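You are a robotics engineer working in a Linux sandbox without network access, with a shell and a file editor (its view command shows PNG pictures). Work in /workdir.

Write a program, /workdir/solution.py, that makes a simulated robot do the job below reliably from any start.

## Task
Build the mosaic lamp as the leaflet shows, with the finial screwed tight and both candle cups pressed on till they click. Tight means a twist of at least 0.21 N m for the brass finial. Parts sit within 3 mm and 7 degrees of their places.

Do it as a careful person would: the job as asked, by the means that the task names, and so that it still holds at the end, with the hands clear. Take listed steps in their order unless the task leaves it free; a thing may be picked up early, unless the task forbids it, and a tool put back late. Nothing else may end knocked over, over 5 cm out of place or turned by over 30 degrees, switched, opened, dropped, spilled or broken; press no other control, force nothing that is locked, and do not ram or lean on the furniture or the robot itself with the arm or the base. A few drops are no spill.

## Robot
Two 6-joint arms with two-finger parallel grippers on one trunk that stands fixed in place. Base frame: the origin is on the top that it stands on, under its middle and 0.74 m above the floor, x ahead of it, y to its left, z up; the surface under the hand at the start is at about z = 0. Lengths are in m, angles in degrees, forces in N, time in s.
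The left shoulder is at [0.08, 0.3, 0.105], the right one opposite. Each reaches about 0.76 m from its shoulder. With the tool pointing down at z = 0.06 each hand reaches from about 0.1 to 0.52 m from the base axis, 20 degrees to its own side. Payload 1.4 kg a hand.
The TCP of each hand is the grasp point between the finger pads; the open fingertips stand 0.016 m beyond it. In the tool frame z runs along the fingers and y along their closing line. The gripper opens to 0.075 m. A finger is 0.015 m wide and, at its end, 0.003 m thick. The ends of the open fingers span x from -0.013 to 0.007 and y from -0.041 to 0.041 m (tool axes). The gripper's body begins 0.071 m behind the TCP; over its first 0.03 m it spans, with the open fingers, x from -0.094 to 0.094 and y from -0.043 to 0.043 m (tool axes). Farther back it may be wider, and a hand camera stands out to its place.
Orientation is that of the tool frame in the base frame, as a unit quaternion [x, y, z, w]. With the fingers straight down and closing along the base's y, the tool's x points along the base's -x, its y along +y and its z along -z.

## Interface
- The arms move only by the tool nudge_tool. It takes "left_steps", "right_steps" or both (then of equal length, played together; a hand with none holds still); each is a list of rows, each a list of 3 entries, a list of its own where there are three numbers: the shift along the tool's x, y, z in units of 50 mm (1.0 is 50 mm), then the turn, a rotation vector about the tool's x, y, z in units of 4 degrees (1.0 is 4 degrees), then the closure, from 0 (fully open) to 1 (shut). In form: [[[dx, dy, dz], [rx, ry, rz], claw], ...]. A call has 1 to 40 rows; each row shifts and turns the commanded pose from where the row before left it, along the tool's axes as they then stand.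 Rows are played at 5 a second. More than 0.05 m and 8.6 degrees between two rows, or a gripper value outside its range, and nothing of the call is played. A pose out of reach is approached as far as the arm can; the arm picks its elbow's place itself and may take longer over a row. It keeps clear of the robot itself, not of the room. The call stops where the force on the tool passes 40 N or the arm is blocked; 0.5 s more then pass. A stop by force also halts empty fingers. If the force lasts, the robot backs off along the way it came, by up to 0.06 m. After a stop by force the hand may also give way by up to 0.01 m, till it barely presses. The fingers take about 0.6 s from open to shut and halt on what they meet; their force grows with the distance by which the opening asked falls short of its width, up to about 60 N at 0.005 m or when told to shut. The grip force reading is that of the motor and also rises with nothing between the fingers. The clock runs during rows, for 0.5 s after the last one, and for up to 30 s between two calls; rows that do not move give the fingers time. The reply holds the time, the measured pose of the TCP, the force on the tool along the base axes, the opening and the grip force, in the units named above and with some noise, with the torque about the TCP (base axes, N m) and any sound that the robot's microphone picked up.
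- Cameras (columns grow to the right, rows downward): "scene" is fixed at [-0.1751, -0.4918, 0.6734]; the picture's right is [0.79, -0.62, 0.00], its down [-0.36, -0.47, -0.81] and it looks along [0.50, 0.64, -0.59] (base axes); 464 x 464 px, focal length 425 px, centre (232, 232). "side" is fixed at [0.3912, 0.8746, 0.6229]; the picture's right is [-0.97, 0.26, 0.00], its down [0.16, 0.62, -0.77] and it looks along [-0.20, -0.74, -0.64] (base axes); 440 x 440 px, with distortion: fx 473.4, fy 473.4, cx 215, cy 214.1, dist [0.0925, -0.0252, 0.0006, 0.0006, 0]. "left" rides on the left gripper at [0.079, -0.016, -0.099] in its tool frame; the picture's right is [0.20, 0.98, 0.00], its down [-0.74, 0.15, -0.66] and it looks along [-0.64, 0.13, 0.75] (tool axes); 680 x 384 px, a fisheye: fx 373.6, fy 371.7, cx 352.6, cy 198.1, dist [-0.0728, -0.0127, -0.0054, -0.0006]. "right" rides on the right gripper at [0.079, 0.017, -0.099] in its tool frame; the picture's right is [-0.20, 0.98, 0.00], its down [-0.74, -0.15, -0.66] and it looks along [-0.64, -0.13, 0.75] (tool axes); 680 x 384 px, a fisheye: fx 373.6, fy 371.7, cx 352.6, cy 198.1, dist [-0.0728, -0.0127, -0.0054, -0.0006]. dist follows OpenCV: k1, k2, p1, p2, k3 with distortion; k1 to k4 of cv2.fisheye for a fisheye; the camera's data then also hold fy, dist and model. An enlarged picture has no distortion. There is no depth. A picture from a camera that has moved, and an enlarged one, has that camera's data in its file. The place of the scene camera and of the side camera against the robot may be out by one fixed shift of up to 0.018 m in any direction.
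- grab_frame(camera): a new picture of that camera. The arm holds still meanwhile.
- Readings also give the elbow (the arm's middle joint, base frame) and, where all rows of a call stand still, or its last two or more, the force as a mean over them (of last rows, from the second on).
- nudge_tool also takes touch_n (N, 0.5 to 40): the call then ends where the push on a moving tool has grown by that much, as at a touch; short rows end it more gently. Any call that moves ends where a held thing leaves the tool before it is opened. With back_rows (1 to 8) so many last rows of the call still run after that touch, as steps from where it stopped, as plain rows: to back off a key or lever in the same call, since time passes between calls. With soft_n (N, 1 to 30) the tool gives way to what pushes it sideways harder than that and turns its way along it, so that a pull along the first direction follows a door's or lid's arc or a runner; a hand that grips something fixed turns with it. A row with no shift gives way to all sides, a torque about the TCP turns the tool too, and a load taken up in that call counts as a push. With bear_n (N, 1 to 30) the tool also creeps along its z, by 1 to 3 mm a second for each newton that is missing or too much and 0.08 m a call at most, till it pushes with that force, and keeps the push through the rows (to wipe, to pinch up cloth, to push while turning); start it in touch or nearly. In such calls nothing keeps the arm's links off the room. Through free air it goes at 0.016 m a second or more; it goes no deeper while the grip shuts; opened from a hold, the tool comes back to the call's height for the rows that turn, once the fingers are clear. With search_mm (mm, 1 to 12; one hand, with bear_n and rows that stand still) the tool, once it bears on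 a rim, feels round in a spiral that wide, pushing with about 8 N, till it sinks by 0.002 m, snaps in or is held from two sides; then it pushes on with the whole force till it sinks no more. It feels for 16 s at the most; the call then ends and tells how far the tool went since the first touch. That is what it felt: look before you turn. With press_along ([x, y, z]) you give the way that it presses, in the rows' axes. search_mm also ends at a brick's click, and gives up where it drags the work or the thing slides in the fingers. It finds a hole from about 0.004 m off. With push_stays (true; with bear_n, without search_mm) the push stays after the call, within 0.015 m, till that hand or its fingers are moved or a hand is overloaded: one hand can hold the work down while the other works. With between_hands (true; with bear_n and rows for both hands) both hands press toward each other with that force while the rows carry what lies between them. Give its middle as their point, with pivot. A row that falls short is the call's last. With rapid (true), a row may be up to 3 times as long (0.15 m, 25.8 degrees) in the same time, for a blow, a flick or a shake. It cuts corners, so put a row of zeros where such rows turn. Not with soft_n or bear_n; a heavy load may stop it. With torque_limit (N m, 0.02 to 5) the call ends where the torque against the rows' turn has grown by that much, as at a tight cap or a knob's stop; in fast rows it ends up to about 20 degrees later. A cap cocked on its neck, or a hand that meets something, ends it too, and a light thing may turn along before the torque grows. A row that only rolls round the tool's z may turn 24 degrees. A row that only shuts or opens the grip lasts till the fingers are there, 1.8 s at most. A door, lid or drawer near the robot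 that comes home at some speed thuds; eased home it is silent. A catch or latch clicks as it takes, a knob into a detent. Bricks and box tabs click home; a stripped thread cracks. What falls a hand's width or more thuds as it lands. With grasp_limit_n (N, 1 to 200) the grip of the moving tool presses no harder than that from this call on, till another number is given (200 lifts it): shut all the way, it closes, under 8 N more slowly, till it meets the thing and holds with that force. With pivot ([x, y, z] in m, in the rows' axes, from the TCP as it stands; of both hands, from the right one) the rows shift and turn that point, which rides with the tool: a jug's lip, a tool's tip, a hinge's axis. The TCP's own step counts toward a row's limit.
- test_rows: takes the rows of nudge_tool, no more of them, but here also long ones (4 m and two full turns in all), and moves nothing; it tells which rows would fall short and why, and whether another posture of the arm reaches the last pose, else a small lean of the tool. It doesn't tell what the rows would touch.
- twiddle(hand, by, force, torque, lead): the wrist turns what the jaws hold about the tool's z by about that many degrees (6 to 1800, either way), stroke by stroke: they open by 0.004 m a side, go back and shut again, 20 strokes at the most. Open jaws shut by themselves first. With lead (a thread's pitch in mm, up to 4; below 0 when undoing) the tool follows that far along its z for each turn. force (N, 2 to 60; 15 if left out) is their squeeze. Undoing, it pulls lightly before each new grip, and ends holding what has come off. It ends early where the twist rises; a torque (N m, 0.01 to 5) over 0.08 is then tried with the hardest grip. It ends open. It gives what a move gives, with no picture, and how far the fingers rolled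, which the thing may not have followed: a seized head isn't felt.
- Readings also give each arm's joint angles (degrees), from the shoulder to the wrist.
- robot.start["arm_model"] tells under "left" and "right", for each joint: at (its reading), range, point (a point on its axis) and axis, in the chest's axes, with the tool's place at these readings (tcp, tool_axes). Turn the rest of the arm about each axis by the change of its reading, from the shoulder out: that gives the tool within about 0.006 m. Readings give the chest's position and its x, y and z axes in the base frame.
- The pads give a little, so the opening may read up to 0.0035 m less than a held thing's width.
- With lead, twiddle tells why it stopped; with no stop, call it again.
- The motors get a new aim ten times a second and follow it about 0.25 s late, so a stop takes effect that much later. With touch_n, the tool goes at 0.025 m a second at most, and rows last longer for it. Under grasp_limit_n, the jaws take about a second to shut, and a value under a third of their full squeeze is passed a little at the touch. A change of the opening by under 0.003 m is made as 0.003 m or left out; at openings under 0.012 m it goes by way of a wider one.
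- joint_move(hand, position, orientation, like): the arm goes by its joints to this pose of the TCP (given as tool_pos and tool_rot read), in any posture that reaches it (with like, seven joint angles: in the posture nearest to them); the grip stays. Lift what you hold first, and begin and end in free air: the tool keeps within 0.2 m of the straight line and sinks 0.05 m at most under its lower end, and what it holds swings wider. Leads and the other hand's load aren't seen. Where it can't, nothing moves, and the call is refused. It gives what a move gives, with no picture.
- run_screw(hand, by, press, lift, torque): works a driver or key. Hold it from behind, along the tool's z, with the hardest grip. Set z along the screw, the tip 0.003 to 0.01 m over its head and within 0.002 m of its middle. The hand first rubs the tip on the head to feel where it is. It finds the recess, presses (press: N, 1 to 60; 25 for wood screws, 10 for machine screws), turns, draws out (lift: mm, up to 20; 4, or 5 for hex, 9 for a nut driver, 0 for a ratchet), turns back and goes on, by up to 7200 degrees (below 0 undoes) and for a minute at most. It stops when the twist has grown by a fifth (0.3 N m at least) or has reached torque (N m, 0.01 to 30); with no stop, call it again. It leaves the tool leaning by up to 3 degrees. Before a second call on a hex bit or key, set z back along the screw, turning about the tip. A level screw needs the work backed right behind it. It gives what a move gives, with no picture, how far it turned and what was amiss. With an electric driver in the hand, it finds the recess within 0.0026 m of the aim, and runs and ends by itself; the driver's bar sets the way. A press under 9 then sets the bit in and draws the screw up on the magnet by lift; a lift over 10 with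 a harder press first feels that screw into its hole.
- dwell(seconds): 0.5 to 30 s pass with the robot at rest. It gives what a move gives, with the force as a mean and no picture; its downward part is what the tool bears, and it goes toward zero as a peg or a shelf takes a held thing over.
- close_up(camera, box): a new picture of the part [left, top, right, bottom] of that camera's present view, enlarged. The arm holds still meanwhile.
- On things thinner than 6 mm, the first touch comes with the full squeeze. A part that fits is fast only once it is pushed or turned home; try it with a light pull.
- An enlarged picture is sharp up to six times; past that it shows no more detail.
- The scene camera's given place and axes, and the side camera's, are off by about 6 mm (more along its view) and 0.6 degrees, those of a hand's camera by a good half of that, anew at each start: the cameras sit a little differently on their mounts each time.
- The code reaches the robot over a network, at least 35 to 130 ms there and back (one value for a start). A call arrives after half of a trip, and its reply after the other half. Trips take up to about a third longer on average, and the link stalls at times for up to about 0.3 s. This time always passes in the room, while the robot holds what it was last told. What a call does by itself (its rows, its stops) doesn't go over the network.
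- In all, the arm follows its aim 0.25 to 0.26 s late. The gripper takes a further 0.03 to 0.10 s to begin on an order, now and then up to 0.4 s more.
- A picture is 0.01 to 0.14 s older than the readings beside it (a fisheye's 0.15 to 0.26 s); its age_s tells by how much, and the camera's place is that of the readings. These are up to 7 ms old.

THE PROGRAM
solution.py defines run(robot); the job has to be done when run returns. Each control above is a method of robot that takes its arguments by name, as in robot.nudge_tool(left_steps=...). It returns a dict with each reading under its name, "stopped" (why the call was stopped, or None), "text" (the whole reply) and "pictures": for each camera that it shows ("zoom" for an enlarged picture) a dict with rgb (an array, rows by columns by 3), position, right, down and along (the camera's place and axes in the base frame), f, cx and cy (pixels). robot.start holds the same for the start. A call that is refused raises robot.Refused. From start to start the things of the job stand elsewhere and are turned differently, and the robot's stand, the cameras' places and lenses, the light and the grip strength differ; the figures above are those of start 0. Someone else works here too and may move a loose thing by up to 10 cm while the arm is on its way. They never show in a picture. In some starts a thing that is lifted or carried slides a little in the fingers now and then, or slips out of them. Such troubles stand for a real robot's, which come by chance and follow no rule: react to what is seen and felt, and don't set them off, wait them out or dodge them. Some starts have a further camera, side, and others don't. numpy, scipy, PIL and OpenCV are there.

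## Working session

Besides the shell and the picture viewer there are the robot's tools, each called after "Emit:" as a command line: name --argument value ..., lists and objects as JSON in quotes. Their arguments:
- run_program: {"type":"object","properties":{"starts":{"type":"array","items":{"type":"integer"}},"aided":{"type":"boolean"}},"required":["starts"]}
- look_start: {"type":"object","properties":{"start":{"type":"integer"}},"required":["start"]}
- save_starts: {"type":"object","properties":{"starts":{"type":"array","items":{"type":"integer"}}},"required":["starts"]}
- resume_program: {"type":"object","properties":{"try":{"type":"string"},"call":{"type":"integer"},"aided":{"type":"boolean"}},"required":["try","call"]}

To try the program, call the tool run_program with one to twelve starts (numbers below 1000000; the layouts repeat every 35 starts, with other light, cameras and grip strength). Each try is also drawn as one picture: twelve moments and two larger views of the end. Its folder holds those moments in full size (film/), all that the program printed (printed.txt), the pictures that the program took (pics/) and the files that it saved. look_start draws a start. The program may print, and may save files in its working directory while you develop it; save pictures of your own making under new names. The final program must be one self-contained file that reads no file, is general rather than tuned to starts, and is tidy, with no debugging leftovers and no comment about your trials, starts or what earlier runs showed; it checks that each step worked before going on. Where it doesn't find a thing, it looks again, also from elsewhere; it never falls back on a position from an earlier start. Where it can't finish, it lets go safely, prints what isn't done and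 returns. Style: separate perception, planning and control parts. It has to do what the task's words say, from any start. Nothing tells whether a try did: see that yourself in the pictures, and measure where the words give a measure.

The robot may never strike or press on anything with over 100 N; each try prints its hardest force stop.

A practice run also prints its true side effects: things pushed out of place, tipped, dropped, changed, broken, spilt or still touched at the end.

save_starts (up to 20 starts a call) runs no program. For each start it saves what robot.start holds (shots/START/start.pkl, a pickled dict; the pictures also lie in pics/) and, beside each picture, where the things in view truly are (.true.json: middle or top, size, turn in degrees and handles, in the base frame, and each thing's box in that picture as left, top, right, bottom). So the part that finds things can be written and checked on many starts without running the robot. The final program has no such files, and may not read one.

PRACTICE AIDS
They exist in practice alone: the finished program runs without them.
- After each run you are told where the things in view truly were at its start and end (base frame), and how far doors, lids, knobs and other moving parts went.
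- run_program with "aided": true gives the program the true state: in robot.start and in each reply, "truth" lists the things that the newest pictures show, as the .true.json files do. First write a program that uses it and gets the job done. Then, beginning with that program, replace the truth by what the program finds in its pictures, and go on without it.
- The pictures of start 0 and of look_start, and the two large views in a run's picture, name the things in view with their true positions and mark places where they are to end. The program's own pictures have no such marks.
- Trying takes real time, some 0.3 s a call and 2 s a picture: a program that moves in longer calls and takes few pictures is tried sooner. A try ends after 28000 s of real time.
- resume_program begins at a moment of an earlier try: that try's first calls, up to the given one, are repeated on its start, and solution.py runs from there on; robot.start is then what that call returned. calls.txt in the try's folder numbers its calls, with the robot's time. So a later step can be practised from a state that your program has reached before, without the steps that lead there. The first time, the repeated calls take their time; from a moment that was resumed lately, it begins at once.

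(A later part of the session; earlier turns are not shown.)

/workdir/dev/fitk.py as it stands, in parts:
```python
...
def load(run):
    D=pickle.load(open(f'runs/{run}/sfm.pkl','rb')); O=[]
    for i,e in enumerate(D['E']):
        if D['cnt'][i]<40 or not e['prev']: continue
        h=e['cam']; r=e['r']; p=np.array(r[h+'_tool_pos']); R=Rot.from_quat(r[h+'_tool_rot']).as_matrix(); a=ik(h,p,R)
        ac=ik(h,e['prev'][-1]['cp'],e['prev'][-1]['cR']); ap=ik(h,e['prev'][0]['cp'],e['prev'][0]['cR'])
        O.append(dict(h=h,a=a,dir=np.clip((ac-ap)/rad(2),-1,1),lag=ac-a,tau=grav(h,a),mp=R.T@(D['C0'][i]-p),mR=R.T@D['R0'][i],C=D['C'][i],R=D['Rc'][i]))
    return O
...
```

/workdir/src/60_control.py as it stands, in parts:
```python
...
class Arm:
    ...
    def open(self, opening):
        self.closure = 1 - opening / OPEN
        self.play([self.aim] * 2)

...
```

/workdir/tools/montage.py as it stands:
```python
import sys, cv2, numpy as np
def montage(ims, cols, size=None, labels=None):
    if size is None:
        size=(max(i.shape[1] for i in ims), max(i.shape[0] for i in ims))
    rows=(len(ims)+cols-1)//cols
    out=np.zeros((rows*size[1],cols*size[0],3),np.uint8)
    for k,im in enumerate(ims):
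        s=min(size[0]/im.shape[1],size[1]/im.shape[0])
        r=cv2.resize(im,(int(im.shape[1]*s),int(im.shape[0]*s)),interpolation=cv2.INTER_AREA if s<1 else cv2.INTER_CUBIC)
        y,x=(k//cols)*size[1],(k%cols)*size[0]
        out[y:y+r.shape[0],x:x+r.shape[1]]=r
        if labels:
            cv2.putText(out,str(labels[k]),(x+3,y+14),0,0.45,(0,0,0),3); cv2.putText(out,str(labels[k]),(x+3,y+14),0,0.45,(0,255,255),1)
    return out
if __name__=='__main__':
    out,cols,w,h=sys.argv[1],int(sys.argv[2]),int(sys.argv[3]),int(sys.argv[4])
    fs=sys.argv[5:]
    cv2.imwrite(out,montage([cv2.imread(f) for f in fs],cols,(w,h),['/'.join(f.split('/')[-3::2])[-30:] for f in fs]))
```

```bash
cd /workdir && cat src/38_scene.py src/31_search.py
```

```text
# ======================================================================================
# Perception: where the parts are
# ======================================================================================

TRAY_FLOOR = 4 * MM
BEARINGS = np.arange(0, 360, 30) * DEG
CLEAR_SCORE, SURE_SCORE, GOOD_SCORE, FAINT_SCORE = 0.78, 0.53, 0.42, 0.3
STANDING_TILT = 6 * DEG
FIT_REACH = 0.025         # a part that may be farther off than this has to be searched for
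GRIP_SIGMAS = np.array([0.9 * MM, 0.4 * MM, 0.9 * MM, 0.6 * DEG, 1.5 * DEG, 1.0 * DEG])


@dataclass(eq=False)
class Part:
    kind: str
    mark: Mark = None         # None while the part is in a hand or its place is not known
    home: Mark = None         # where it was first seen
    last_place: np.ndarray = None
    built_in: bool = False

    @property
    def shape(self):
        return SHAPES[self.kind]

    @property
    def floor(self):
        return 0.0 if self.kind == "foot" else TRAY_FLOOR


@dataclass(eq=False)
class Look:
    """A picture, its view, and the shapes of the hand and its load in the camera's frame."""
    picture: Picture
    view: View
    hand_shapes: list
    sighted: set = field(default_factory=set)


class Scene:
    """Keeps the parts' places up to date from the looks that it is given."""

    def __init__(self, kinds):
        self.estimate = Estimate()
        self.parts = [Part(kind, built_in=kind == "foot") for kind in kinds]
        self.foot = self.parts[kinds.index("foot")]
        self.work_area = []       # points between which nothing but the parts stands
        self.obstacles = []       # points at which the fingers met something unknown
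        self.stem_yaw = 0.0

    def known(self):
        return [part for part in self.parts if part.mark]

    def place(self, part):
        return self.estimate.place(part.mark)

    def on_table(self):
        return [part for part in self.known() if part.shape.lowest(self.place(part)) < 0.022]

    def assume(self, part, at, across, height, tilt):
        """Starts a part's place afresh from a guess and its sigmas."""
        yaw = 5 * DEG if part.shape.turn_period or tilt_of(at) > STANDING_TILT else 1e-4
        part.mark = self.estimate.new_mark(at, [across, across, height, tilt, tilt, yaw])

    def screens(self, look, part, seen):
        """All that may hide some of a part with this pose in the camera's frame."""
        def cone(shape, at):
            rays = unit(apply(at, shape.hull))
            middle = unit(rays.mean(0))
            return middle, np.arccos((rays @ middle).min())

        back, found = inverse(self.estimate.camera(look.view)), list(look.hand_shapes)
        middle, width = cone(part.shape, seen)
        for other in self.known():
            at = back @ self.place(other)
            other_middle, other_width = cone(other.shape, at)
            if other is not part and middle @ other_middle > np.cos(width + other_width):
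                found.append((other.shape, at))
        return found

    def doubt(self, look, part):
        """How far aside a known part may be from where a look is expected to show it."""
        return 2.5 * np.sqrt(np.trace(self.estimate.expect(look.view, part.mark)[1][:2, :2]))

    def is_lost(self, look, part):
        return not part.mark or self.doubt(look, part) > FIT_REACH

    def is_wanted(self, look, part):
        """Whether a look is to be searched for a part: for one whose place is not known, or
        for the only one of a kind while the arm is too little calibrated to find it again.
        The finial has to wait till the bracket, whose pads look like it, is accounted for."""
        if part.kind == "finial" and any(
                other.kind == "bracket" and not other.built_in and self.is_lost(look, other)
                for other in self.parts):
            return False
        is_single = sum(other.kind == part.kind for other in self.parts) == 1
        return self.is_lost(look, part) if is_single else not part.mark

    def fit(self, look, part, least_seen, slack=0.0, farther=0.0):
        """Fits a part near where it is expected; None if too little of it would be in view."""
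        guess, spread = self.estimate.expect(look.view, part.mark)
        guess = moved(guess, unit(guess[:3, 3]) * farther)
        if look.picture.shows(apply(guess, part.shape.hull)).mean() < 0.8 * least_seen:
            return None
        reach = min(self.doubt(look, part), FIT_REACH) + slack
        spread = 3 * spread + covariance(MM + slack / 2, 0.3 * DEG)
        fit = fit_shape(look.picture, part.shape, guess, spread,
                        self.screens(look, part, guess), reach)
        if fit: dev_fit(look, part.kind, fit, self.estimate.surprise(look.view, part.mark, fit))  #DEV
        return fit if fit and fit.seen > least_seen else None

    def keep(self, look, part, fit):
        self.estimate.add(look.view, part.mark, fit)
        look.sighted.add(part)
        part.last_place = self.place(part)[:3, 3]

    def calibrate(self, look):
        """Refines the estimate by the parts that the look shows where they are expected."""
        def coverage(part):
            seen = self.estimate.predict(look.view, part.mark)[0]
            return look.picture.shows(apply(seen, part.shape.hull), 20).mean() - length(seen[:3, 3])

        for part in sorted(set(self.known()) - look.sighted, key=coverage, reverse=True):
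            if self.is_lost(look, part):
                continue
            fit = self.fit(look, part, 0.3 if part.built_in else 0.5)
            if (fit and fit.score > GOOD_SCORE
                    and self.estimate.surprise(look.view, part.mark, fit) < 5):
                self.keep(look, part, fit)

    def calibrate_fingers(self, look, opening):
        fit = fit_fingers(look.picture, look.view.hand, opening)
        if fit: dev_fit(look, "fingers", fit, self.estimate.surprise(look.view, None, fit))  #DEV
        if fit and fit.score > 0.6:
            self.estimate.add(look.view, None, fit)

    def follow(self, look, part, slack):
        """Finds a part that may have shifted by up to slack; tells whether it did."""
        fit = self.fit(look, part, 0.08, slack)
        if fit and fit.score < SURE_SCORE:
            fit = best_of(self.fit(look, part, 0.08, slack, slack * i) for i in range(-2, 3))
        if not fit or fit.score < GOOD_SCORE:
            return False
        if self.estimate.surprise(look.view, part.mark, fit) > 4.5:
            self.assume(part, self.place(part), 0.01, 2 * MM, 0.5 * DEG)
        self.keep(look, part, fit)
        return True

    def fit_anew(self, look, part, at, reach):
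        """Fits a part near a pose in the room that this very view has suggested."""
        seen = inverse(self.estimate.camera(look.view)) @ at
        spread = covariance(4 * MM, DEG)
        spread[3:, 3:] += np.outer(seen[:3, 2], seen[:3, 2]) * (5 * DEG) ** 2
        fit = fit_shape(look.picture, part.shape, seen, spread, self.screens(look, part, seen), reach)
        if fit: dev_fit(look, "new " + part.kind, fit, 0)  #DEV
        return fit

    def candidates(self, look, part):
        """Poses at which a look seems to show the part standing, the likeliest first."""
        def is_vacant(point, radius):
            return all(self.gap(other, point, radius) > margin for other, margin in margins.items())

        margins = {other: self.doubt(look, other) * (1 if other.kind == part.kind else -1)
                   for other in self.on_table() if other is not part}
        camera = self.estimate.camera(look.view)
        spots = spots_near(camera, 0.48) + UP * part.floor
        fits = [self.fit_anew(look, part, at, 3 * MM)
                for at in likely_places(look.picture, camera, part.kind, spots, is_vacant)]
        fits = [fit for fit in fits if fit and fit.score > FAINT_SCORE
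                and fit.seen > (0.6 if part is self.foot else 0.8)]
        return [camera @ fit.pose for fit in sorted(fits, key=lambda fit: -fit.score)]

    def confirm(self, look, part, at, height):
        """Takes a candidate for the part if a close look bears it out; height is its z's sigma."""
        fit, before = self.fit_anew(look, part, at, 2 * MM), part.mark
        if not fit or fit.score < (GOOD_SCORE if part is self.foot else SURE_SCORE):
            return False
        if not part.mark:
            self.assume(part, pose([*at[:2, 3], part.floor], UP * yaw_of(at)), 0.05, height, 0.1 * DEG)
        dev_say("confirm", part.kind, bool(before), fit.score, self.estimate.surprise(look.view, part.mark, fit), at[:3, 3] / MM)  #DEV
        if self.estimate.surprise(look.view, part.mark, fit) > 6:
            part.mark = before
            return False
        part.home = part.home or part.mark
        self.keep(look, part, fit)
        return True

    def fallen_places(self, look, part):
        """Points at which a look seems to show the part lying, the likeliest first."""
        camera, shape = self.estimate.camera(look.view), part.shape
        others = self.on_table()
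        poses = matches(look.picture, camera, part.kind, spots_near(camera, 0.36) + UP * part.floor,
                        [shape.lying(90 * DEG, bearing) for bearing in BEARINGS])
        vacant = (at for at in poses if all(
            self.gap(other, apply(at, shape.middle), 0.7 * shape.radius) > 0 for other in others))
        return [apply(at, shape.middle) for at in apart(vacant, shape.middle, 1.6 * shape.radius, 3)]

    def fit_freely(self, look, part, at, rounds):
        """Fits a part near a pose in the room, leaving it free to tilt."""
        fit, seen = None, inverse(self.estimate.camera(look.view)) @ at
        screens = self.screens(look, part, seen)
        for reach in 8 * MM / 2 ** np.arange(rounds):
            fit = fit_shape(look.picture, part.shape, seen, covariance(4 * MM, 10 * DEG), screens, reach)
            seen = fit.pose if fit else seen
        return fit

    def fallen_poses(self, look, part, point):
        """The poses in which a part may lie at a point, to judge by a close-up."""
        def strongest(poses, rounds, most):
            fits = sorted(filter(None, (self.fit_freely(look, part, at, rounds) for at in poses)),
                          key=lambda fit: -fit.score)[:most]
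            if rounds > 1 and fits: dev_fit(look, "fallen " + part.kind, fits[0], 0)  #DEV
            return {fit.score: self.estimate.camera(look.view) @ fit.pose for fit in fits}

        guesses = [moved(part.shape.lying(*angles), [*point[:2], part.floor])
                   for angles in [(0, 0), *product(np.arange(30, 121, 30) * DEG, BEARINGS)]]
        found = strongest(strongest(guesses, 1, 8).values(), 4, 3)
        return [at for score, at in found.items() if score > SURE_SCORE]

    def settle(self, looks, part, poses):
        """Gives a part that one of the poses, or of their reverses, which the looks bear out
        best; in doubt the more upright one.  It takes two looks that agree."""
        def backing(guess):
            evidence = sum(fit.evidence for fit in fits[guess] if fit)
            return evidence * (1 - 0.04 * tilt_of(guesses[guess]))

        reverse = pose(UP * part.shape.solids[0].top, (0, np.pi, 0))
        guesses = poses + [at @ reverse for at in poses]
        fits = [[self.fit_freely(look, part, guess, 3) for look in looks] for guess in guesses]
        good = [(look, fit) for look, fit in zip(looks, fits[max(range(len(fits)), key=backing)])
                if fit and fit.score > SURE_SCORE and fit.seen > 0.4]
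        dev_say("settle", [(round(tilt_of(g) / DEG), round(backing(i))) for i, g in enumerate(guesses)], [round(fit.score, 2) for _, fit in good])  #DEV
        if len(good) > 1:
            look, fit = max(good, key=lambda pair: pair[1].evidence)
            at = self.estimate.camera(look.view) @ fit.pose
            if tilt_of(at) < STANDING_TILT:
                self.assume(part, part.shape.standing(at), 3 * MM, 3 * MM, 0.5 * DEG)
            else:
                turn = part.shape.lying(tilt_of(at), np.arctan2(at[1, 2], at[0, 2]))[:3, :3]
                self.assume(part, pose(at[:3, 3], turn), 3 * MM, 3 * MM, 3 * DEG)
            if sum(self.follow(look, part, 2 * MM) for look, _ in good) < 2:
                part.mark = None

    def measure_stem(self, look):
        """How clearly a look shows the square stem, as a score, and how the stem is turned."""
        foot, camera = self.place(self.foot), self.estimate.camera(look.view)
        upright, shoulder = camera[2, :3], apply(foot, UP * SHOULDER_HEIGHT)
        spread = covariance(2 * MM, 0.3 * DEG)
        spread[3:, 3:] += np.outer(upright, upright) * (10 * DEG) ** 2
        screens = self.screens(look, self.foot, inverse(camera) @ foot)
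        best = best_of(fit_shape(look.picture, SHOULDER, inverse(camera) @ pose(shoulder, UP * yaw),
                                 spread, screens, 2 * MM) for yaw in np.arange(0, 90, 7.5) * DEG)
        if best: dev_fit(look, "stem", best, 0); dev_say("stem", wrap(yaw_of(camera @ best.pose), 90 * DEG) / DEG, best.score, "bearing", np.arctan2(*(camera[:3, 3] - shoulder)[1::-1]) / DEG)  #DEV
        return (best.score, wrap(yaw_of(camera @ best.pose), 90 * DEG)) if best else (0.0, 0.0)

    def gap(self, part, point, radius):
        """By how much something round that stood at a point would stay clear of a part."""
        return min(length((apply(self.place(part), solid.origin + part.shape.middle) - point)[:2])
                   - 0.8 * (radius + solid.radius)
                   for solid in part.shape.solids if isinstance(solid, Lathe))

    def free_spots(self, part):
        """Poses at which parts have stood, and that now have room for this one."""
        owners = [part] if part.shape.turn_period else self.parts
        spots = [self.estimate.place(owner.home) for owner in owners if owner.home]
        return [spot for spot in spots if all(
            self.gap(other, spot[:3, 3], part.shape.solids[0].radius) > 0 for other in self.on_table())]

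    def measure_grip(self, look, part, grip):
        """The pose of a held part in the tool's frame, given the last known one, from which
        it may have slid down or swung round the fingers' line.  None if it isn't seen."""
        def fit_from(guess):
            for reach in (6 * MM, 0, 0):
                fit = fit_shape(look.picture, part.shape, guess, covariance(3 * MM, 4 * DEG),
                                look.hand_shapes[:1], reach)
                guess = fit.pose if fit else guess
            return fit

        tool = inverse(self.estimate.mount(look.view.hand))
        fit = fit_from(tool @ grip)
        if not fit or fit.score < CLEAR_SCORE:
            swung = (pose(PAD_MIDDLE, (0, swing * DEG, 0)) @ pose(-PAD_MIDDLE) @ grip
                     for swing in (-20, -10, 0, 10, 20))
            other = best_of(fit_from(tool @ guess @ pose(-UP * slide * MM))
                            for guess, slide in product(swung, (0, 8)))
            if other and other.score > (fit.score + 0.06 if fit else 0):
                fit = other
        if fit: dev_fit(look, "held " + part.kind, fit, 0)  #DEV
        if not fit or fit.score < GOOD_SCORE:
            return None
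        axes = block_diag(tool[:3, :3], tool[:3, :3]) * GRIP_SIGMAS
        seen, surprise = fit.blend(tool @ grip, axes @ axes.T)
        dev_say("raw grip", difference(inverse(tool) @ fit.pose, grip) * DEV_UNITS, fit.score, float(surprise))  #DEV
        if surprise > 3.5:
            seen = fit.blend(tool @ grip, surprise ** 2 * axes @ axes.T)[0]
        return inverse(tool) @ seen


# ======================================================================================
# Perception: searching a picture for parts
# ======================================================================================

SEARCH_CELL = 0.03
COLOUR_OF = {"blue bead": "blue", "red bead": "red", "candle": "white", "shade": "blue"}


def spots_near(camera, distance):
    """The middles of the table's cells that lie within a distance of a camera."""
    spots = np.array(list(product(np.arange(0.06, 0.56, SEARCH_CELL),
                                  np.arange(-0.72, 0.73, SEARCH_CELL), [0])))
    return spots[np.linalg.norm(spots - camera[:3, 3], axis=1) < distance]


def colour_mask(picture, colour):
    red, green, blue = np.moveaxis(cv2.blur(picture.rgb, (3, 3)) + np.float32(6), 2, 0)
    return {"brass": (blue < 0.62 * green) & (red > 0.85 * green) & (red < 2.2 * green),
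            "blue": (blue > 1.3 * red) & (blue > 1.05 * green),
            "red": (red > 1.8 * green) & (red > 1.8 * blue),
            "white": (green > 70) & (blue > 0.66 * red) & (red > 0.8 * green)}[colour]


def outline_match(picture, camera, shape, at, placings):
    """How well edges back the outline that a shape has at a pose, for placings near that."""
    edges = shape.edges(apply(inverse(at), camera[:3, 3]), 90)
    seen = inverse(camera) @ placings
    points, along = (np.einsum("kij,nj->nki", seen[:, :3, :3], edges[:, i:i + 3]) for i in (0, 3))
    pixels = picture.project(points + seen[:, :3, 3])
    ahead = picture.project(points + seen[:, :3, 3] + MM * along) - pixels
    strength = picture.edge_strength(pixels, unit(ahead[..., ::-1] * [1, -1]), 1.5)
    return (strength / (strength + 0.6)).mean(0)


def matches(picture, camera, kind, spots, stances):
    """Poses of a part's core near the spots, in each of the stances, with how well they match
    the picture in colour and outline; the best first."""
    core, back, found = Shape(SHAPES[kind].solids[0]), inverse(camera), []
    mask = colour_mask(picture, COLOUR_OF.get(kind, "brass")).astype(np.float32)
    probes = core.middle + 0.75 * (thinned(core.hull, 23) - core.middle)
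    share = 0.6 if kind == "candle" else 0.35
    steps = np.arange(-SEARCH_CELL / 2, SEARCH_CELL / 2, 2 * MM)
    cell = np.array(list(product(steps, steps, [0])))
    for spot, stance in product(spots[picture.shows(apply(back, spots + core.middle), -20)], stances):
        pixels = picture.project(apply(back, (spot + cell)[:, None] + apply(stance, probes)))
        coloured = cv2.remap(mask, pixels.astype(np.float32), None, cv2.INTER_NEAREST).mean(1) > share
        if coloured.any():
            placings = np.tile(stance, (coloured.sum(), 1, 1))
            placings[:, :3, 3] += spot + cell[coloured]
            match = outline_match(picture, camera, core, moved(stance, spot), placings)
            found.append((match.max(), placings[match.argmax()]))
    return [at for match, at in sorted(found, key=lambda entry: -entry[0]) if match > 0.22]


def apart(poses, point, spacing, most):
    """The first few poses in which a point of a shape lies apart from where it did before."""
    taken = []
    for at in poses:
        if all(length(apply(at, point) - apply(other, point)) > spacing for other in taken):
            taken.append(at)
        if len(taken) == most:
            break
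    return taken


def likely_places(picture, camera, kind, spots, is_vacant):
    """The likeliest upright poses of a part near the given spots."""
    def whole_match(at):
        return outline_match(picture, camera, shape, at, at[None])[0]

    shape = SHAPES[kind]
    radius, turns = shape.solids[0].radius, np.arange(0, shape.turn_period or DEG, 3 * DEG)
    vacant = (at for at in matches(picture, camera, kind, spots, [np.eye(4)])
              if is_vacant(at[:3, 3], radius))
    poses = [max((moved(at, 0, yaw * UP) for yaw in turns), key=whole_match)
             for at in apart(vacant, shape.middle, 1.6 * radius, 10)]
    return sorted(poses, key=whole_match, reverse=True)[:3]


def fit_fingers(picture, hand, opening):
    """Fits the tool's pose in its own camera's frame, by the fingers' outline."""
    shape, mount = gripper_shape(opening), CAMERA_MOUNT[hand]
    across, along = np.arange(-7, 7.1, 0.7) * MM, np.arange(-14, 14.1, 1.4) * MM
    placings = np.array([pose(mount[:3, :3] @ shift) for shift in product(across, across, along)])
    match = outline_match(picture, mount, shape, np.eye(4), placings)
    return fit_shape(picture, shape, inverse(mount) @ placings[match.argmax()],
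                     covariance(5 * MM, 0.3 * DEG))
```

```bash
cd /workdir && cat src/50_plan.py
```

```text
# ======================================================================================
# Planning: what goes where, how it is held, and the way there
# ======================================================================================

@dataclass(frozen=True)
class Hold:
    """How a kind of part is held, in mm above its bottom, and how hard, in N."""
    width: float
    pinch: float      # where the pads touch it
    tips: float       # how low the fingertips go
    force: float


HOLDS = {"bell": Hold(56, 5.5, 1.5, 30), "blue bead": Hold(42, 17, 7, 25),
         "collar": Hold(34, 6, 1.5, 25), "bracket": Hold(27, 8, 2, 40),
         "red bead": Hold(31, 12, 4, 25), "finial": Hold(28, 11, 2.5, 22),
         "cup": Hold(56, 21, 12, 40), "candle": Hold(36, 23, 14, 12),
         "shade": Hold(58, 34, 24, 12)}


@dataclass(frozen=True)
class Step:
    """A step of the leaflet.  Its part goes on the base part, in whose frame (mm) its bottom
    first meets the base at height `entry` and comes to rest at height `seat`."""
    part: int
    base: int
    entry: float
    seat: float
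    x: float = 0.0

    @property
    def base_step(self):
        return next((step for step in STEPS if step.part == self.base), None)

    @property
    def rise(self):
        return (self.entry - self.seat) * MM

    @property
    def hover(self):
        """How far over its seat the part is held for the camera to see both it and the base."""
        return self.rise + (0.015 if KINDS[self.base] == "foot" else 0.027)


KINDS = ("foot", "bell", "blue bead", "collar", "bracket", "red bead", "finial",
         "cup", "cup", "candle", "candle", "shade", "shade")
STEPS = (Step(1, 0, 159, 29), Step(2, 0, 159, 61), Step(3, 0, 159, 95), Step(4, 0, 159, 107),
         Step(5, 0, 159, 123), Step(6, 0, 159, 147),
         Step(7, 4, 21.5, 12, -PEG_X), Step(8, 4, 21.5, 12, PEG_X),
         Step(9, 7, 20, 16), Step(10, 8, 20, 16), Step(11, 7, 48, 20), Step(12, 8, 48, 20))

# Postures of the left arm, in degrees; the right arm mirrors them.
SURVEY = ((-50, -10, 0, -5, 10, 0), (-65, -40, 30, -15, 20, -110), (-20, -35, 25, -15, 30, -105),
          (35, 10, -20, -10, 20, -110), (-35, 5, -10, -20, -30, 95), (45, -25, 10, -10, -10, 105),
          (45, -30, 20, -25, -25, 110))
PARKED = (45, -25, 10, -5, 0, 0)
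ELBOW_BENT = -52 * DEG            # planned poses stay this far from a stretched arm
PICK_HOVER, SET_HOVER = 0.055, 0.025
CLOSE_VIEW, WIDE_VIEW = 0.085, 0.17               # how far the TCP is from what is looked at
TILTS = np.arange(-35, 36, 5) * DEG
ANY_TILTS = (TILTS, np.arange(-50, 61, 5) * DEG, np.arange(-90, 91, 5) * DEG)
PRESSING_TILTS = np.array([11, 14, 17]) * DEG     # these put the wrist right above the part
HEADINGS = np.arange(-180, 180, 10) * DEG
SIDES = unit(np.array([side for side in product((-1.0, 0, 1), repeat=3) if any(side)]))


def posture(hand, degrees):
    mirror = 1 if hand == "left" else -1
    return np.array(degrees) * DEG * [mirror, 1, 1, 1, mirror, mirror]


def tilts_for(kind):
    return PRESSING_TILTS if kind in ("finial", "cup") else TILTS


def clear_opening(kind):
    return min(HOLDS[kind].width * MM + 0.014, OPEN)


def leaning(tilt, heading):
    """The axes of a tool that points down.  With tilt above 0 its camera is low."""
    return Rotation.from_euler("yz", [np.pi - tilt, heading]).as_matrix()


def grasp(kind, tilt, heading):
    """The tool's pose in an upright part's frame."""
    hold, turn = HOLDS[kind], leaning(tilt, heading)
    pad_x, slant = -2.0 if tilt < 0 else 0.0, min(abs(tilt), 40 * DEG)
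    corner = (7 + pad_x) * np.sin(slant)
    pad = np.array([pad_x, 0, 16 - (hold.pinch - hold.tips - corner) / np.cos(slant)])
    return pose((UP * hold.pinch - turn @ pad) * MM, turn)


def beside_fingertips(tool, opening):
    """Points on a level arc at each fingertip."""
    tips, across = apply(tool, UP * 16 * MM), tool[:3, 1] * (opening / 2 + 2 * MM)
    return np.array([tips + side * apply(pose(turn=UP * angle), across)
                     for side in (-1, 1) for angle in np.arange(-30, 31, 10) * DEG])


class Body:
    """The room that a hand takes up, with what it carries: convex pieces in the tool's frame."""

    def __init__(self, opening, load=None):
        half = opening / 2 / MM
        levels = ((16, 3), (3, 5), (-12, 7.3), (-30, 15), (-49, 23), (-60, 23))
        pieces = [[(x, side * (half + y), z) for z, thick in pair
                   for x in (7.5, 0.82 * z - 20.5) for y in (0, thick)]
                  for pair in zip(levels, levels[1:]) for side in (-1, 1)]
        pieces += [list(product(*box)) for box in (
            ((-94, 9), (-half - 34, half + 34), (-58, -78)), ((-94, 4), (-45, 45), (-78, -110)),
            ((-80, -8), (-36, 36), (-110, -200)), ((-10, 75), (-22, 22), (-108, -128)),
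            ((68, 102), (-34, 34), (-90, -128)))]
        pieces = [np.array(piece) * MM for piece in pieces]
        self.bulk = np.vstack(pieces[6:])
        if load is not None:
            pieces.append(load)
        self.corners = np.vstack(pieces)
        self.bounds = np.array([(piece @ SIDES.T).max(0) for piece in pieces])

    def distances(self, tool, points):
        """How far the fingertips, and all the rest, are from the nearest point."""
        local = apply(inverse(tool), points)
        local = local[((local > self.corners.min(0) - 0.04) & (local < self.corners.max(0) + 0.04)).all(1)]
        gaps = ((local @ SIDES.T)[:, None] - self.bounds).max(2).min(0, initial=0.04)
        return gaps[:4].min(), gaps[4:].min()


def solid_points(kind, with_core):
    """Points that fill out a part, in its frame; its core is the round body that is grasped."""
    points = SHAPES[kind].hull
    if kind == "foot":
        extra = product((-4, 4), (-4, 4), range(30, 160, 6))
    elif kind == "bracket":
        extra = [(side * x, y, np.interp(x, (22, 33, 42, 58), (12, 24, 24, 10)))
                 for side in (-1, 1) for x in range(14, 68, 4) for y in (-4, 4)]
    else:
        extra = [(0, 0, SHAPES[kind].height / MM)]
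    points = np.vstack([points, np.array(list(extra)) * MM])
    if not with_core:
        points = points[np.hypot(*points[:, :2].T) > SHAPES[kind].solids[0].radius + 3 * MM]
    return points[np.unique((points / (4 * MM)).round(), axis=0, return_index=True)[1]]


def parked_arm(hand):
    """Points on an arm and its hand where it parks."""
    joints = posture(hand, PARKED)
    return np.vstack([*(link_balls(hand, joints)[:, None] + 1.5 * LINK_RADIUS * SIDES),
                      apply(tool_pose(hand, joints), 1.2 * Body(OPEN).corners)])


def raised(hand, joints, height):
    """The joints with the TCP raised to this height, the fingers pointing outward as far as
    that takes."""
    tool, _, axes = arm_chain(hand, joints)
    tool[2, 3] = max(tool[2, 3], height)
    for _ in range(24):
        found = joints_for(hand, tool)
        if found is None or found[2] < min(ELBOW_BENT, joints[2]) - 5 * DEG:
            excess = 5 * DEG
        else:
            excess = found[3] - max(JOINT_HIGH[3] - 2 * DEG, joints[3])
        if excess < 0.05 * DEG:
            return np.clip(found, JOINT_LOW + DEG, JOINT_HIGH - DEG)
        tool = moved(tool, 0, -0.7 * excess * axes[3])
    return joints


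class Room:
    """What an arm has to keep clear of: the parts, the robot's own bases and mast, the other
    arm where it parks, and whatever else may stand beyond the parts, like the leaflet."""

    def __init__(self, scene, to_grasp=None):
        self.estimate = scene.estimate
        ring = np.array([(np.cos(a), np.sin(a), 0) for a in np.arange(0, 360, 20) * DEG])
        left, right = (apply(self.estimate.base(hand), ARM_BASE[hand]) * [1, 1, 0] for hand in HANDS)
        posts = [centre + radius * ring + UP * z
                 for centre, radius, height in ((left, 0.06, 0.16), (right, 0.06, 0.16),
                                                ((left + right) / 2 - [0.06, 0, 0], 0.04, 0.5))
                 for z in np.arange(0, height, 0.025)]
        parts = [apply(scene.place(part), solid_points(part.kind, with_core=part is not to_grasp))
                 for part in scene.known()]
        self.points = {hand: KDTree(np.vstack(posts + parts + scene.obstacles + [parked_arm(other)]))
                       for hand, other in zip(HANDS, HANDS[::-1])}
        self.outward = ring
        self.border = (np.reshape(scene.work_area, (-1, 3)) @ ring.T).max(0, initial=-1)

    def contains(self, point):
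        """Whether a point lies among the parts or close by them."""
        return (self.outward @ point < self.border + 0.04).all()

    def headroom(self, points):
        """How far the points stay above the trays and all that may stand beyond the parts."""
        beyond = points @ self.outward.T - self.border - 0.065
        ground = np.maximum(np.clip(1.4 * beyond.max(1), 0.014, 0.12),
                            np.clip(1.4 * beyond[:, 0], 0, 0.28) * (self.border[0] > 0))
        return (points[:, 2] - ground).min()

    def clearances(self, hand, joints, body):
        """How far the fingertips, and all the rest of the arm, are from the nearest thing."""
        tool, points = self.estimate.tool(hand, joints), self.points[hand]
        balls = apply(tool @ inverse(tool_pose(hand, joints)), link_balls(hand, joints))
        tips, rest = body.distances(tool, points.data)
        links = min(points.query(balls, distance_upper_bound=0.1)[0].min(), self.headroom(balls))
        return tips, min(rest, self.headroom(apply(tool, body.bulk)), links - LINK_RADIUS)

    def ease(self, hand, tool, lifts, body):
        """How well a hand can work straight above a pose; below 0 it can't, near 1 is best."""
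        postures = [self.estimate.joints(hand, moved(tool, UP * lift)) for lift in lifts]
        slack = min(joint_room(joints, ELBOW_BENT) for joints in postures) / DEG - 1
        if slack < 0:
            return -1.0
        tips, rest = np.min([self.clearances(hand, q, body) for q in postures], 0) / MM - (0.5, 2)
        if min(tips, rest) < 0:
            return -1.0
        return slack / (slack + 2) * tips / (tips + 1) * rest / (rest + 2)

    def route(self, hand, start, goal, body):
        """Joint waypoints up, across and down, no higher than is needed to pass well clear;
        None if there is no free way."""
        def gaps(postures):
            return np.array([min(self.clearances(hand, joints, body)) for joints in postures])

        at_ends, best, most = min(0.03, *gaps((start, goal)) - 2 * MM), None, -np.inf
        wanted = np.interp(np.arange(25), (0, 5, 19, 24), (at_ends, 0.03, 0.03, at_ends))
        low, high = (tool_pose(hand, end)[2, 3] for end in (start, goal))
        for height in max(low, high) + np.arange(0, 0.3, 0.025):
            up, down = ([raised(hand, end, z) for z in np.linspace(level, height, 5)]
                        for end, level in ((start, low), (goal, high)))
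            across = gaps(np.linspace(up[-1], down[-1], 25))
            spare = min(across - wanted)
            if spare > most and min(*across, *gaps(up + down)) > min(at_ends, 2 * MM):
                best, most = up + down[::-1], spare
            if most >= 0:
                break
        return best


@dataclass
class Plan:
    hand: str
    pick: np.ndarray      # the tool's pose when it takes the part
    place: np.ndarray     # and when the part is seated
    ease: float


def plan_transfers(room, kind, tilts, source, lift, target, rise):
    """The ways to lift a part off its source and to bring it down from `rise` above its
    target, with one of these tilts, the easiest first."""
    def picking_ease(tool):
        is_level = abs(tool[2, 1]) < 0.2 and apply(tool, body.corners)[:, 2].min() > ground
        return room.ease(hand, tool, (0, lift), body) if is_level else -1.0

    body, shape, plans = Body(clear_opening(kind)), SHAPES[kind], []
    ground = shape.lowest(source)
    for hand, tilt in product(HANDS, tilts):
        grasps = [grasp(kind, tilt, heading) for heading in HEADINGS]
        picks = np.array([room.ease(hand, source @ g, (0, lift), body) for g in grasps])
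        if picks.max() < 0:
            continue
        places = np.array([room.ease(hand, target @ g, np.linspace(rise, 0, 3), body)
                           for g in grasps])
        ease = np.outer(picks.clip(0), places.clip(0)) / (1 + 8 * (tilt - 12 * DEG) ** 2)
        if kind == "finial":
            ease *= min((places > 0.1).sum() / 18, 1)
        if shape.turn_period:
            ease[abs(wrap(np.subtract.outer(HEADINGS, HEADINGS), shape.turn_period)) > DEG] = 0
        for i, j in enumerate(ease.argmax(1)):
            if ease[i, j] > 0:
                plans.append(Plan(hand, source @ grasps[i], target @ grasps[j], ease[i, j]))
                plans[-1].dbg = (hand, round(tilt / DEG), round(picks[i], 2), round(places[j], 2))  #DEV
    return sorted(plans, key=lambda plan: -plan.ease)


def plan_setting_down(room, hand, kind, grip, spots):
    """Poses in which a hand can set down what it holds, one for each spot that allows it, the
    easiest first.  Where the hand cannot lean enough, the part is left to tip upright."""
    def easiest(spot):
        turned = [moved(spot, 0, UP * yaw) @ stance
                  for yaw in np.arange(0, 2 * np.pi, shape.turn_period or 10 * DEG)]
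        eases = [room.ease(hand, at @ inverse(grip), (2 * MM, SET_HOVER), body) for at in turned]
        return max(eases), turned[np.argmax(eases)]

    shape = SHAPES[kind]
    body = Body(clear_opening(kind), apply(grip, shape.hull))
    for tilt in np.arange(0, 57, 8) * DEG:
        stance = pose(turn=tilt * unit(turn_between(-grip[2, :3], UP)))
        stance = moved(stance, -UP * shape.lowest(stance))
        choices = sorted(map(easiest, spots), key=lambda choice: -choice[0])
        if choices and choices[0][0] > 0:
            break
    return [at for ease, at in choices if ease > 0]


def plan_views(room, point, distance):
    """Hands and postures that look at a point from three sides, the easiest first."""
    body, views = Body(OPEN), []
    for hand, tilt, heading in product(HANDS, (0, 15 * DEG, 30 * DEG), HEADINGS[::2]):
        tool = pose(point, leaning(tilt, heading)) @ pose((0.4 * distance - 0.044, 0, -distance))
        ease = room.ease(hand, tool, (0, -0.015), body) * (1 if tilt else 0.5)
        views.append((ease, heading, hand, tool))
    taken = []
    for ease, heading, hand, tool in sorted(views, key=lambda view: -view[0]):
        is_new = all(abs(wrap(heading - other)) > 30 * DEG for other in taken)
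        if ease > 0.1 and is_new and len(taken) < 3:
            taken.append(heading)
            yield hand, room.estimate.joints(hand, tool)


def plan_search(room, first_hand, last_seen):
    """Hands and postures that look the table over: first where a part was last seen, then
    all round, and then at one spot after the other from several sides."""
    if last_seen is not None:
        yield from plan_views(room, last_seen * [1, 1, 0], WIDE_VIEW)
    for hand, degrees in product(sorted(HANDS, key=lambda hand: hand != first_hand), SURVEY):
        joints = posture(hand, np.add(degrees, (8, 0, 0, 0, 0, 0)))
        if min(room.clearances(hand, joints, Body(OPEN))) > 0.01:
            yield hand, joints
    for y, x in product(np.arange(-0.56, 0.57, 0.14), np.arange(0.1, 0.6, 0.12)):
        if room.contains((x, y, 0)):
            yield from plan_views(room, (x, y, 0), WIDE_VIEW)


def turning_range(room, hand, target, grip, rise, opening):
    """The least and the greatest yaw to which a hand can turn a part that it holds at target."""
    def limit(way):
        for yaw in way * np.arange(0, 240, 5) * DEG:
            tool = moved(target, 0, UP * (yaw + way * 5 * DEG)) @ inverse(grip)
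            if room.ease(hand, tool, (0, rise), body) < 0.1:
                break
        return yaw

    body = Body(opening)
    return limit(-1), limit(1)
```

```bash
cd /workdir && cat dev/lib.py dev/shim.py dev/x_tiptest.py dev/x_tip.py tools/build.py; ls runs/017_start3 runs/017_start3/pics | head -80
```

```text
import sys,glob,pickle; sys.path[:0]=['/workdir/tools','/workdir/dev']
from montage import montage
for _f in sorted(glob.glob('/workdir/src/*.py')): exec(compile(open(_f).read(),_f,'exec'))
np.set_printoptions(precision=2,suppress=True,linewidth=200)
def draw(pic,fits,S=1,crop=None,extra=()):
    im=cv2.resize(pic.rgb[...,::-1],None,fx=S,fy=S,interpolation=cv2.INTER_CUBIC); allp=[]
    for f in fits:
        if f is None: continue
        o,px,n,way,st,w=f.dbg[:6]; p=(o.at(f.pose)[0]+.5)*S-.5; allp.append(p)
        for a,b in zip(p,w): cv2.circle(im,tuple((a*16).astype(int)),14,(0,255,0) if b>.35 else (255,0,255),-1,cv2.LINE_AA,4)
    for P in extra:
        for a in (pic.project(P)+.5)*S-.5: cv2.circle(im,tuple((a*16).astype(int)),14,(255,255,0),-1,cv2.LINE_AA,4)
    if crop and allp:
        p=np.vstack(allp); lo=np.maximum(p.min(0)-crop,0).astype(int); hi=(p.max(0)+crop).astype(int); im=im[lo[1]:hi[1],lo[0]:hi[0]]
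    return im
_CK=None; exec(open('/workdir/dev/shim.py').read()); np.set_printoptions(precision=2)

_LOGS={}
def log_of(run):
    if run not in _LOGS:
        L=_LOGS[run]=pickle.load(open(f'/workdir/runs/{run}/log.pkl','rb')); L['C']={c[0]:c for c in L['calls']}
        ns=[c[0] for c in L['calls'] if c[1] in('grab_frame','close_up') and 'refused' not in c[3]]
        fs=sorted([f for f in glob.glob(f'/workdir/runs/{run}/pics/*.png') if '/000_' not in f],key=lambda f:int(f.split('/')[-1].split('_')[0]))
        L['pic']=dict(zip(ns,fs[-len(ns):]))
    return _LOGS[run]
def picture_of(run,n):
    L=log_of(run); c=L['C'][n]; d=dict(c[3]['pictures']['zoom' if c[1]=='close_up' else c[2]['camera']]); d['rgb']=cv2.imread(L['pic'][n])[...,::-1].copy(); p=Picture(d); p.call=n; return p
def job_of(run,step):
    _D['robot']=None; job=_U(_io.BytesIO(log_of(run)['ck'][step][1])).load(); job.scene.estimate.improve(); return job
_JOBS={}
def context_of(run,n):
    """picture, true camera pose, hand screens"""
    L=log_of(run)
    if run not in _JOBS: _JOBS[run]=job_of(run,max(L['ck']))
    est=_JOBS[run].scene.estimate; h=L['C'][n][2]['camera']; q=[e[3]['q'] for e in L['ev'] if e[0]=='move' and e[2]==h and e[1]<n][-1]
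    return picture_of(run,n), est.tool(h,q)@est.mount(h), [(gripper_shape([c[3][h+'_opening'] for c in L['calls'] if c[0]<=n and h+'_opening' in c[3]][-1]),inverse(est.mount(h)))]

# ---------------- dev shim ----------------
import pickle as _pk, io as _io, time as _time, traceback as _tb, zlib as _zl, base64 as _b64
DEV_UNITS=np.array([1e3,1e3,1e3,57.3,57.3,57.3]); _D=dict(calls=[],ev=[],n=0,t=0.,ck={},quiet=True)
np.set_printoptions(precision=1,suppress=True,linewidth=200)
def dev_say(*a):
    s=f"[{_D['n']} {_D['t']:.0f}s] "+' '.join(f'{x:.4g}' if isinstance(x,float) else str(x) for x in a); _D['ev'].append(('say',_D['n'],s))
    if not _D['quiet']: print(s)
def dev_fit(look,name,fit,sur):
    o,px,n,way,st,w=fit.dbg[:6]
    _D['ev'].append(('fit',getattr(look.picture,'call',-1),name,fit.score,fit.seen,sur,o.at(fit.pose)[0].astype(np.float32),w.astype(np.float16),fit.pose))
    if _D.get('live'): del fit.dbg
def dev_move(arm,reply):
    _D['ev'].append(('move',_D['n'],arm.hand,dict(cmd=arm.command,aim=arm.aim,q=arm.joints,trim=arm.trim,tool=arm.tool,grip=arm.grip,goal=arm.estimate.tool(arm.hand,arm.aim,arm.view))))
def dev_truth(kind,near):
    key={'blue bead':'blue eye','candle':'votive','shade':'mosaic shade'}.get(kind,kind)
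    T=[t for t in (_D['calls'][-1][3].get('truth') or []) if key in t['name']]
    if not T: return ''
    t=min(T,key=lambda t:length(np.array(t['centre'])-near[:3,3])); return [round(t['centre'][0]*1e3),round(t['centre'][1]*1e3),round(t['foot_top_z'][0]*1e3),round(t['yaw']),t['tilt']]
def dev_scene(job):
    sc=job.scene; est=sc.estimate
    dev_say('scene',*[f"{p.kind}:{(sc.place(p)[:3,3]/MM) if p.mark else None}" for p in sc.parts],'yaws',*[yaw_of(sc.place(p))/DEG for p in sc.known() if p.shape.turn_period])
    for h in HANDS:
        x=est.values[est.arms[h]]; dev_say(h,'off',x[:6]/DEG,'base',x[12:15]/MM,x[15:18]/DEG,'mount',x[18:21]/MM)
class _P(_pk.Pickler):
    def persistent_id(s,o):
        if isinstance(o,type) and globals().get(o.__name__) is o and o.__module__==Job.__module__: return o.__name__
        if isinstance(o,_Log): return '_robot'
class _U(_pk.Unpickler):
    def persistent_load(s,n): return _D['robot'] if n=='_robot' else globals()[n]
def dev_checkpoint(job,step):
    f=_io.BytesIO()
    for a in job.arms.values(): a.lens.rgb=None; a.heard=''; a.frame=None
    est=job.scene.estimate; S=est.spread; est.spread=None; _P(f).dump(job); est.spread=S
    _D['ck'][STEPS.index(step)]=(_D['n'],f.getvalue()); dev_say('== step',STEPS.index(step),KINDS[step.part],'real %.0f'%(_time.time()-_D['t0']))
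_Pi=Picture.__init__
def _pinit(s,data): _Pi(s,data); s.call=_D['n']
Picture.__init__=_pinit
_KNOWN=('time','left','right_','right ','chest','every row')
class _Log:
    def __init__(s,r): s._r=r; s.start=r.start; s.Refused=r.Refused; _D['calls'].append((_D['n'],'start',{},s._slim(r.start)))
    def _slim(s,r): return {k:({c:{a:b for a,b in p.items() if a!='rgb'} for c,p in v.items()} if k=='pictures' else v) for k,v in r.items()}
    def __getattr__(s,name):
        def call(**k):
            _D['n']+=1
            try: r=getattr(s._r,name)(**k)
            except s.Refused as e: _D['calls'].append((_D['n'],name,k,{'refused':str(e)})); dev_say('REFUSED',name,str(e)); raise
            _D['calls'].append((_D['n'],name,k,s._slim(r))); _D['t']=r.get('time',_D['t'])
            odd=[l for l in r['text'].split('\n') if l and not l.startswith(_KNOWN)]
            if odd and name not in('grab_frame','close_up'): dev_say('TEXT',' | '.join(odd)[:260])
            return r
        return call
_run=run
def run(robot):
    _D['t0']=_time.time(); _D['live']=True
    if _CK: _D['n']=_CK[1]
    _D['robot']=R=_Log(robot)
    try:
        if _CK:
            job=_U(_io.BytesIO(_zl.decompress(_b64.b64decode(_CK[2])))).load(); job.scene.estimate.improve(); dev_resume(job,_CK[0])
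        else: _run(R)
    except Exception: dev_say('EXC',_tb.format_exc()[-700:])
    _pk.dump({k:_D[k] for k in('calls','ev','ck')},open('log.pkl','wb')); S=[e[2] for e in _D['ev'] if e[0]=='say']; open('say.txt','w').write('\n'.join(S)+'\n'); print(S[-1][-300:],'| real %.0f s'%(_time.time()-_D['t0']))

def run(robot):
    job=Job(robot); job.survey(); sc=job.scene
    for i,angle in ((11,60),(6,65),(2,65),(10,70),(7,50),(5,65)):
        part=sc.parts[i]; step=STEPS[i-1]; dev_checkpoint(job,step)
        try:
            dev_tip(job,part,angle)
            for _ in range(3):
                job.search(part)
                if tilt_of(sc.place(part))<STANDING_TILT: break
                job.take_anyhow(part,PICK_HOVER,*ANY_TILTS); job.arm.rise(PICK_HOVER); job.set_aside(step)
        except Trouble as e: dev_say('TROUBLE',e); job.let_go(.05)
    job.withdraw()
_ps=plan_search
def plan_search(*a): return islice(_ps(*a),6)

def dev_tip(job,part,angle):
    sc=job.scene
    job.take_anyhow(part,PICK_HOVER,*ANY_TILTS); arm=job.arm; arm.rise(PICK_HOVER)
    at=arm.pose; room=Room(sc); body=Body(OPEN,apply(arm.grip,part.shape.hull)); best=[]
    mid=apply(at,part.shape.middle)
    for z in np.arange(0.04,0.16,0.01):
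        for sign,yaw,dx,dy in product((-1,1),HEADINGS[::3],(0,-.02,.02),(0,-.02,.02)):
            P=pose((mid[0]+dx,mid[1]+dy,z),UP*yaw)@pose(turn=arm.tool[:3,1]*sign*angle*DEG)@pose(turn=at[:3,:3])@pose(-part.shape.middle)
            best.append((room.ease(arm.hand,P@inverse(arm.grip),(0,.03),body),P))
        e,P=max(best,key=lambda b:b[0])
        if e>.2: break
    dev_say('tip',part.kind,z,e)
    job.hover(arm.hand,P@inverse(arm.grip)); part.last_place=P[:3,3]; job.let_go(.03)
    return P

def dev_where(job,part,P):
    key={'blue bead':'blue eye','candle':'votive','shade':'mosaic shade'}.get(part.kind,part.kind)
    for c in _D['calls'][::-1][:3]:
        T=[t for t in (c[3].get('truth') or []) if key in t['name']]
        if T: return min(T,key=lambda t:length(np.array(t['centre'])-P[:3,3])-t['tilt']/100)
"""build.py final | dev [extra.py] | resume RUN STEP extra.py"""
import sys,glob,pickle,zlib,base64
src=''.join(open(f).read() for f in sorted(glob.glob('/workdir/src/*.py'))); a=sys.argv[1:]
if a[0]=='final':
    out=''.join(l for l in src.splitlines(True) if '#DEV' not in l)
else:
    ck=None; extra=a[1:]
    if a[0]=='resume':
        n,b=pickle.load(open(f'/workdir/runs/{a[1]}/log.pkl','rb'))['ck'][int(a[2])]; ck=(int(a[2]),n,base64.b64encode(zlib.compress(b))); extra=a[3:]; print('resume at call',n)
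    out=src+''.join(open(f).read() for f in extra)+f'\n_CK={ck!r}\n'+open('/workdir/dev/shim.py').read()
compile(out,'solution.py','exec'); open('/workdir/solution.py','w').write(out); print(len(out.splitlines()),'lines')
runs/017_start3:
calls.txt
film
film.png
log.pkl
pics
printed.txt
say.txt
solution.py

runs/017_start3/pics:
000_left.json
000_left.png
000_right.json
000_right.png
000_scene.json
000_scene.png
000_side.json
000_side.png
007_left.json
007_left.png
008_zoom.json
008_zoom.png
009_zoom.json
009_zoom.png
010_zoom.json
010_zoom.png
015_left.json
015_left.png
016_zoom.json
016_zoom.png
017_zoom.json
017_zoom.png
018_zoom.json
018_zoom.png
023_left.json
023_left.png
024_zoom.json
024_zoom.png
028_left.json
028_left.png
033_left.json
033_left.png
034_zoom.json
034_zoom.png
038_left.json
038_left.png
039_zoom.json
039_zoom.png
040_zoom.json
040_zoom.png
044_left.json
044_left.png
049_right.json
049_right.png
050_zoom.json
050_zoom.png
052_zoom.json
052_zoom.png
053_zoom.json
053_zoom.png
054_zoom.json
054_zoom.png
058_right.json
058_right.png
059_zoom.json
059_zoom.png
060_zoom.json
060_zoom.png
061_zoom.json
061_zoom.png
062_zoom.json
062_zoom.png
063_zoom.json
063_zoom.png
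065_zoom.json
065_zoom.png
066_zoom.json
066_zoom.png
070_right.json
```

```bash
cd /workdir && cat runs/017_start3/say.txt | grep -v "TEXT every" | cut -c1-700 | head -40; ls runs | tr '\n' ' '; python3 - <<'E'
import json
t=json.load(open('/workdir/shots/3/pics/000_scene.true.json'))
for x in (t if isinstance(t,list) else t.get('things',t)): print(x['name'], x.get('centre'))
E
```

```text
[8 10s] confirm foot False 0.6189 0.6882 [276.7 -96.2   3.8]
[9 10s] confirm collar False 0.7644 1.217 [330.3  93.6   7. ]
[13 20s] confirm bracket False 0.692 1.201 [253.  184.3   6. ]
[14 20s] confirm red bead False 0.8495 0.7603 [179.4 265.9   5.2]
[15 20s] confirm finial False 0.7096 0.4727 [175.7 101.    3.2]
[20 30s] confirm bell False 0.8408 0.9811 [322.  266.5   8.1]
[31 52s] confirm blue bead False 0.6722 1.106 [172.8 184.6   5.1]
[52 79s] confirm candle False 0.6053 0.5485 [ 254.1 -261.5    6.1]
[53 79s] confirm candle False 0.582 2.123 [ 212.9 -354.8    0.9]
[78 117s] confirm cup False 0.6941 3.27 [ 204.8 -294.3    6. ]
[83 125s] confirm shade False 0.7436 2.226 [ 353.  -302.9    4.8]
[84 125s] scene foot:[268.7 -76.8  -0.1] bell:[322.1 263.6   3.9] blue bead:[171.8 184.4   3.9] collar:[320.4 103.5   4.1] bracket:[246.3 188.8   4.1] red bead:[172.3 269.4   4.2] finial:[170.5 104.3   3.9] cup:None cup:None candle:None candle:None shade:None shade:None yaws 89.48
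[84 125s] left off [-0.   0.   0.2  3.3 -0.8  3.6] base [ 1.5 -1.  -3.9] [-0.2 -0.9 -0. ] mount [-0.  -0.7 -2.5]
[84 125s] right off [ 0.   0.3  0.2 -0.4 -2.  -0.7] base [ 0.   0.5 -3. ] [0.4 0.8 0. ] mount [ 0.2  0.9 -1.2]
[85 125s] confirm cup False 0.7868 2.265 [ 191.4 -285.2    8.2]
[113 180s] EXC Traceback (most recent call last):
  File "solution.py", line 2339, in run
    else: _run(R)
          ~~~~^^^
  File "solution.py", line 2264, in run
    job=Job(robot); job.survey(); sc=job.scene
                    ~~~~~~~~~~^^
  File "solution.py", line 1889, in survey
    self.search(part)
    ~~~~~~~~~~~^^^^^^
  File "solution.py", line 1907, in search
    raise failure(f"the {part.kind} is nowhere to be seen")
<run_path>.Trouble: the cup is nowhere to be seen

003_start0 004_start1 004_start9 005_start9 006_start9 007_start1 007_start9 008_start1 008_start3 008_start4 008_start5 008_start7 008_start9 009_start3 010_start10 010_start3 010_start7 011_start7 012_start7 013_start11 013_start12 013_start13 013_start14 013_start15 013_start2 014_start11 015_start11 015_start13 015_start15 015_start16 015_start18 015_start19 015_start21 015_start24 015_start25 015_start28 016_start24 017_start0 017_start11 017_start21 017_start25 017_start3 brass bell [0.335, 0.27, 0.02]
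blue eye bead [0.185, 0.19, 0.021]
brass collar [0.335, 0.11, 0.01]
two-armed bracket [0.26, 0.195, 0.016]
red bead [0.185, 0.275, 0.016]
votive candle [0.272, -0.281, 0.02]
mosaic shade [0.34, -0.28, 0.039]
votive candle [0.239, -0.393, 0.02]
mosaic shade [0.34, -0.39, 0.039]
brass finial [0.185, 0.11, 0.024]
candle cup [0.178, -0.28, 0.018]
candle cup [0.178, -0.39, 0.018]
yellow t-shirt [0.335, 0.434, 0.035]
green shade tray [0.26, -0.335, 0.007]
green stem tray [0.26, 0.195, 0.007]
lamp leaflet [0.526, -0.119, 0.133]
```

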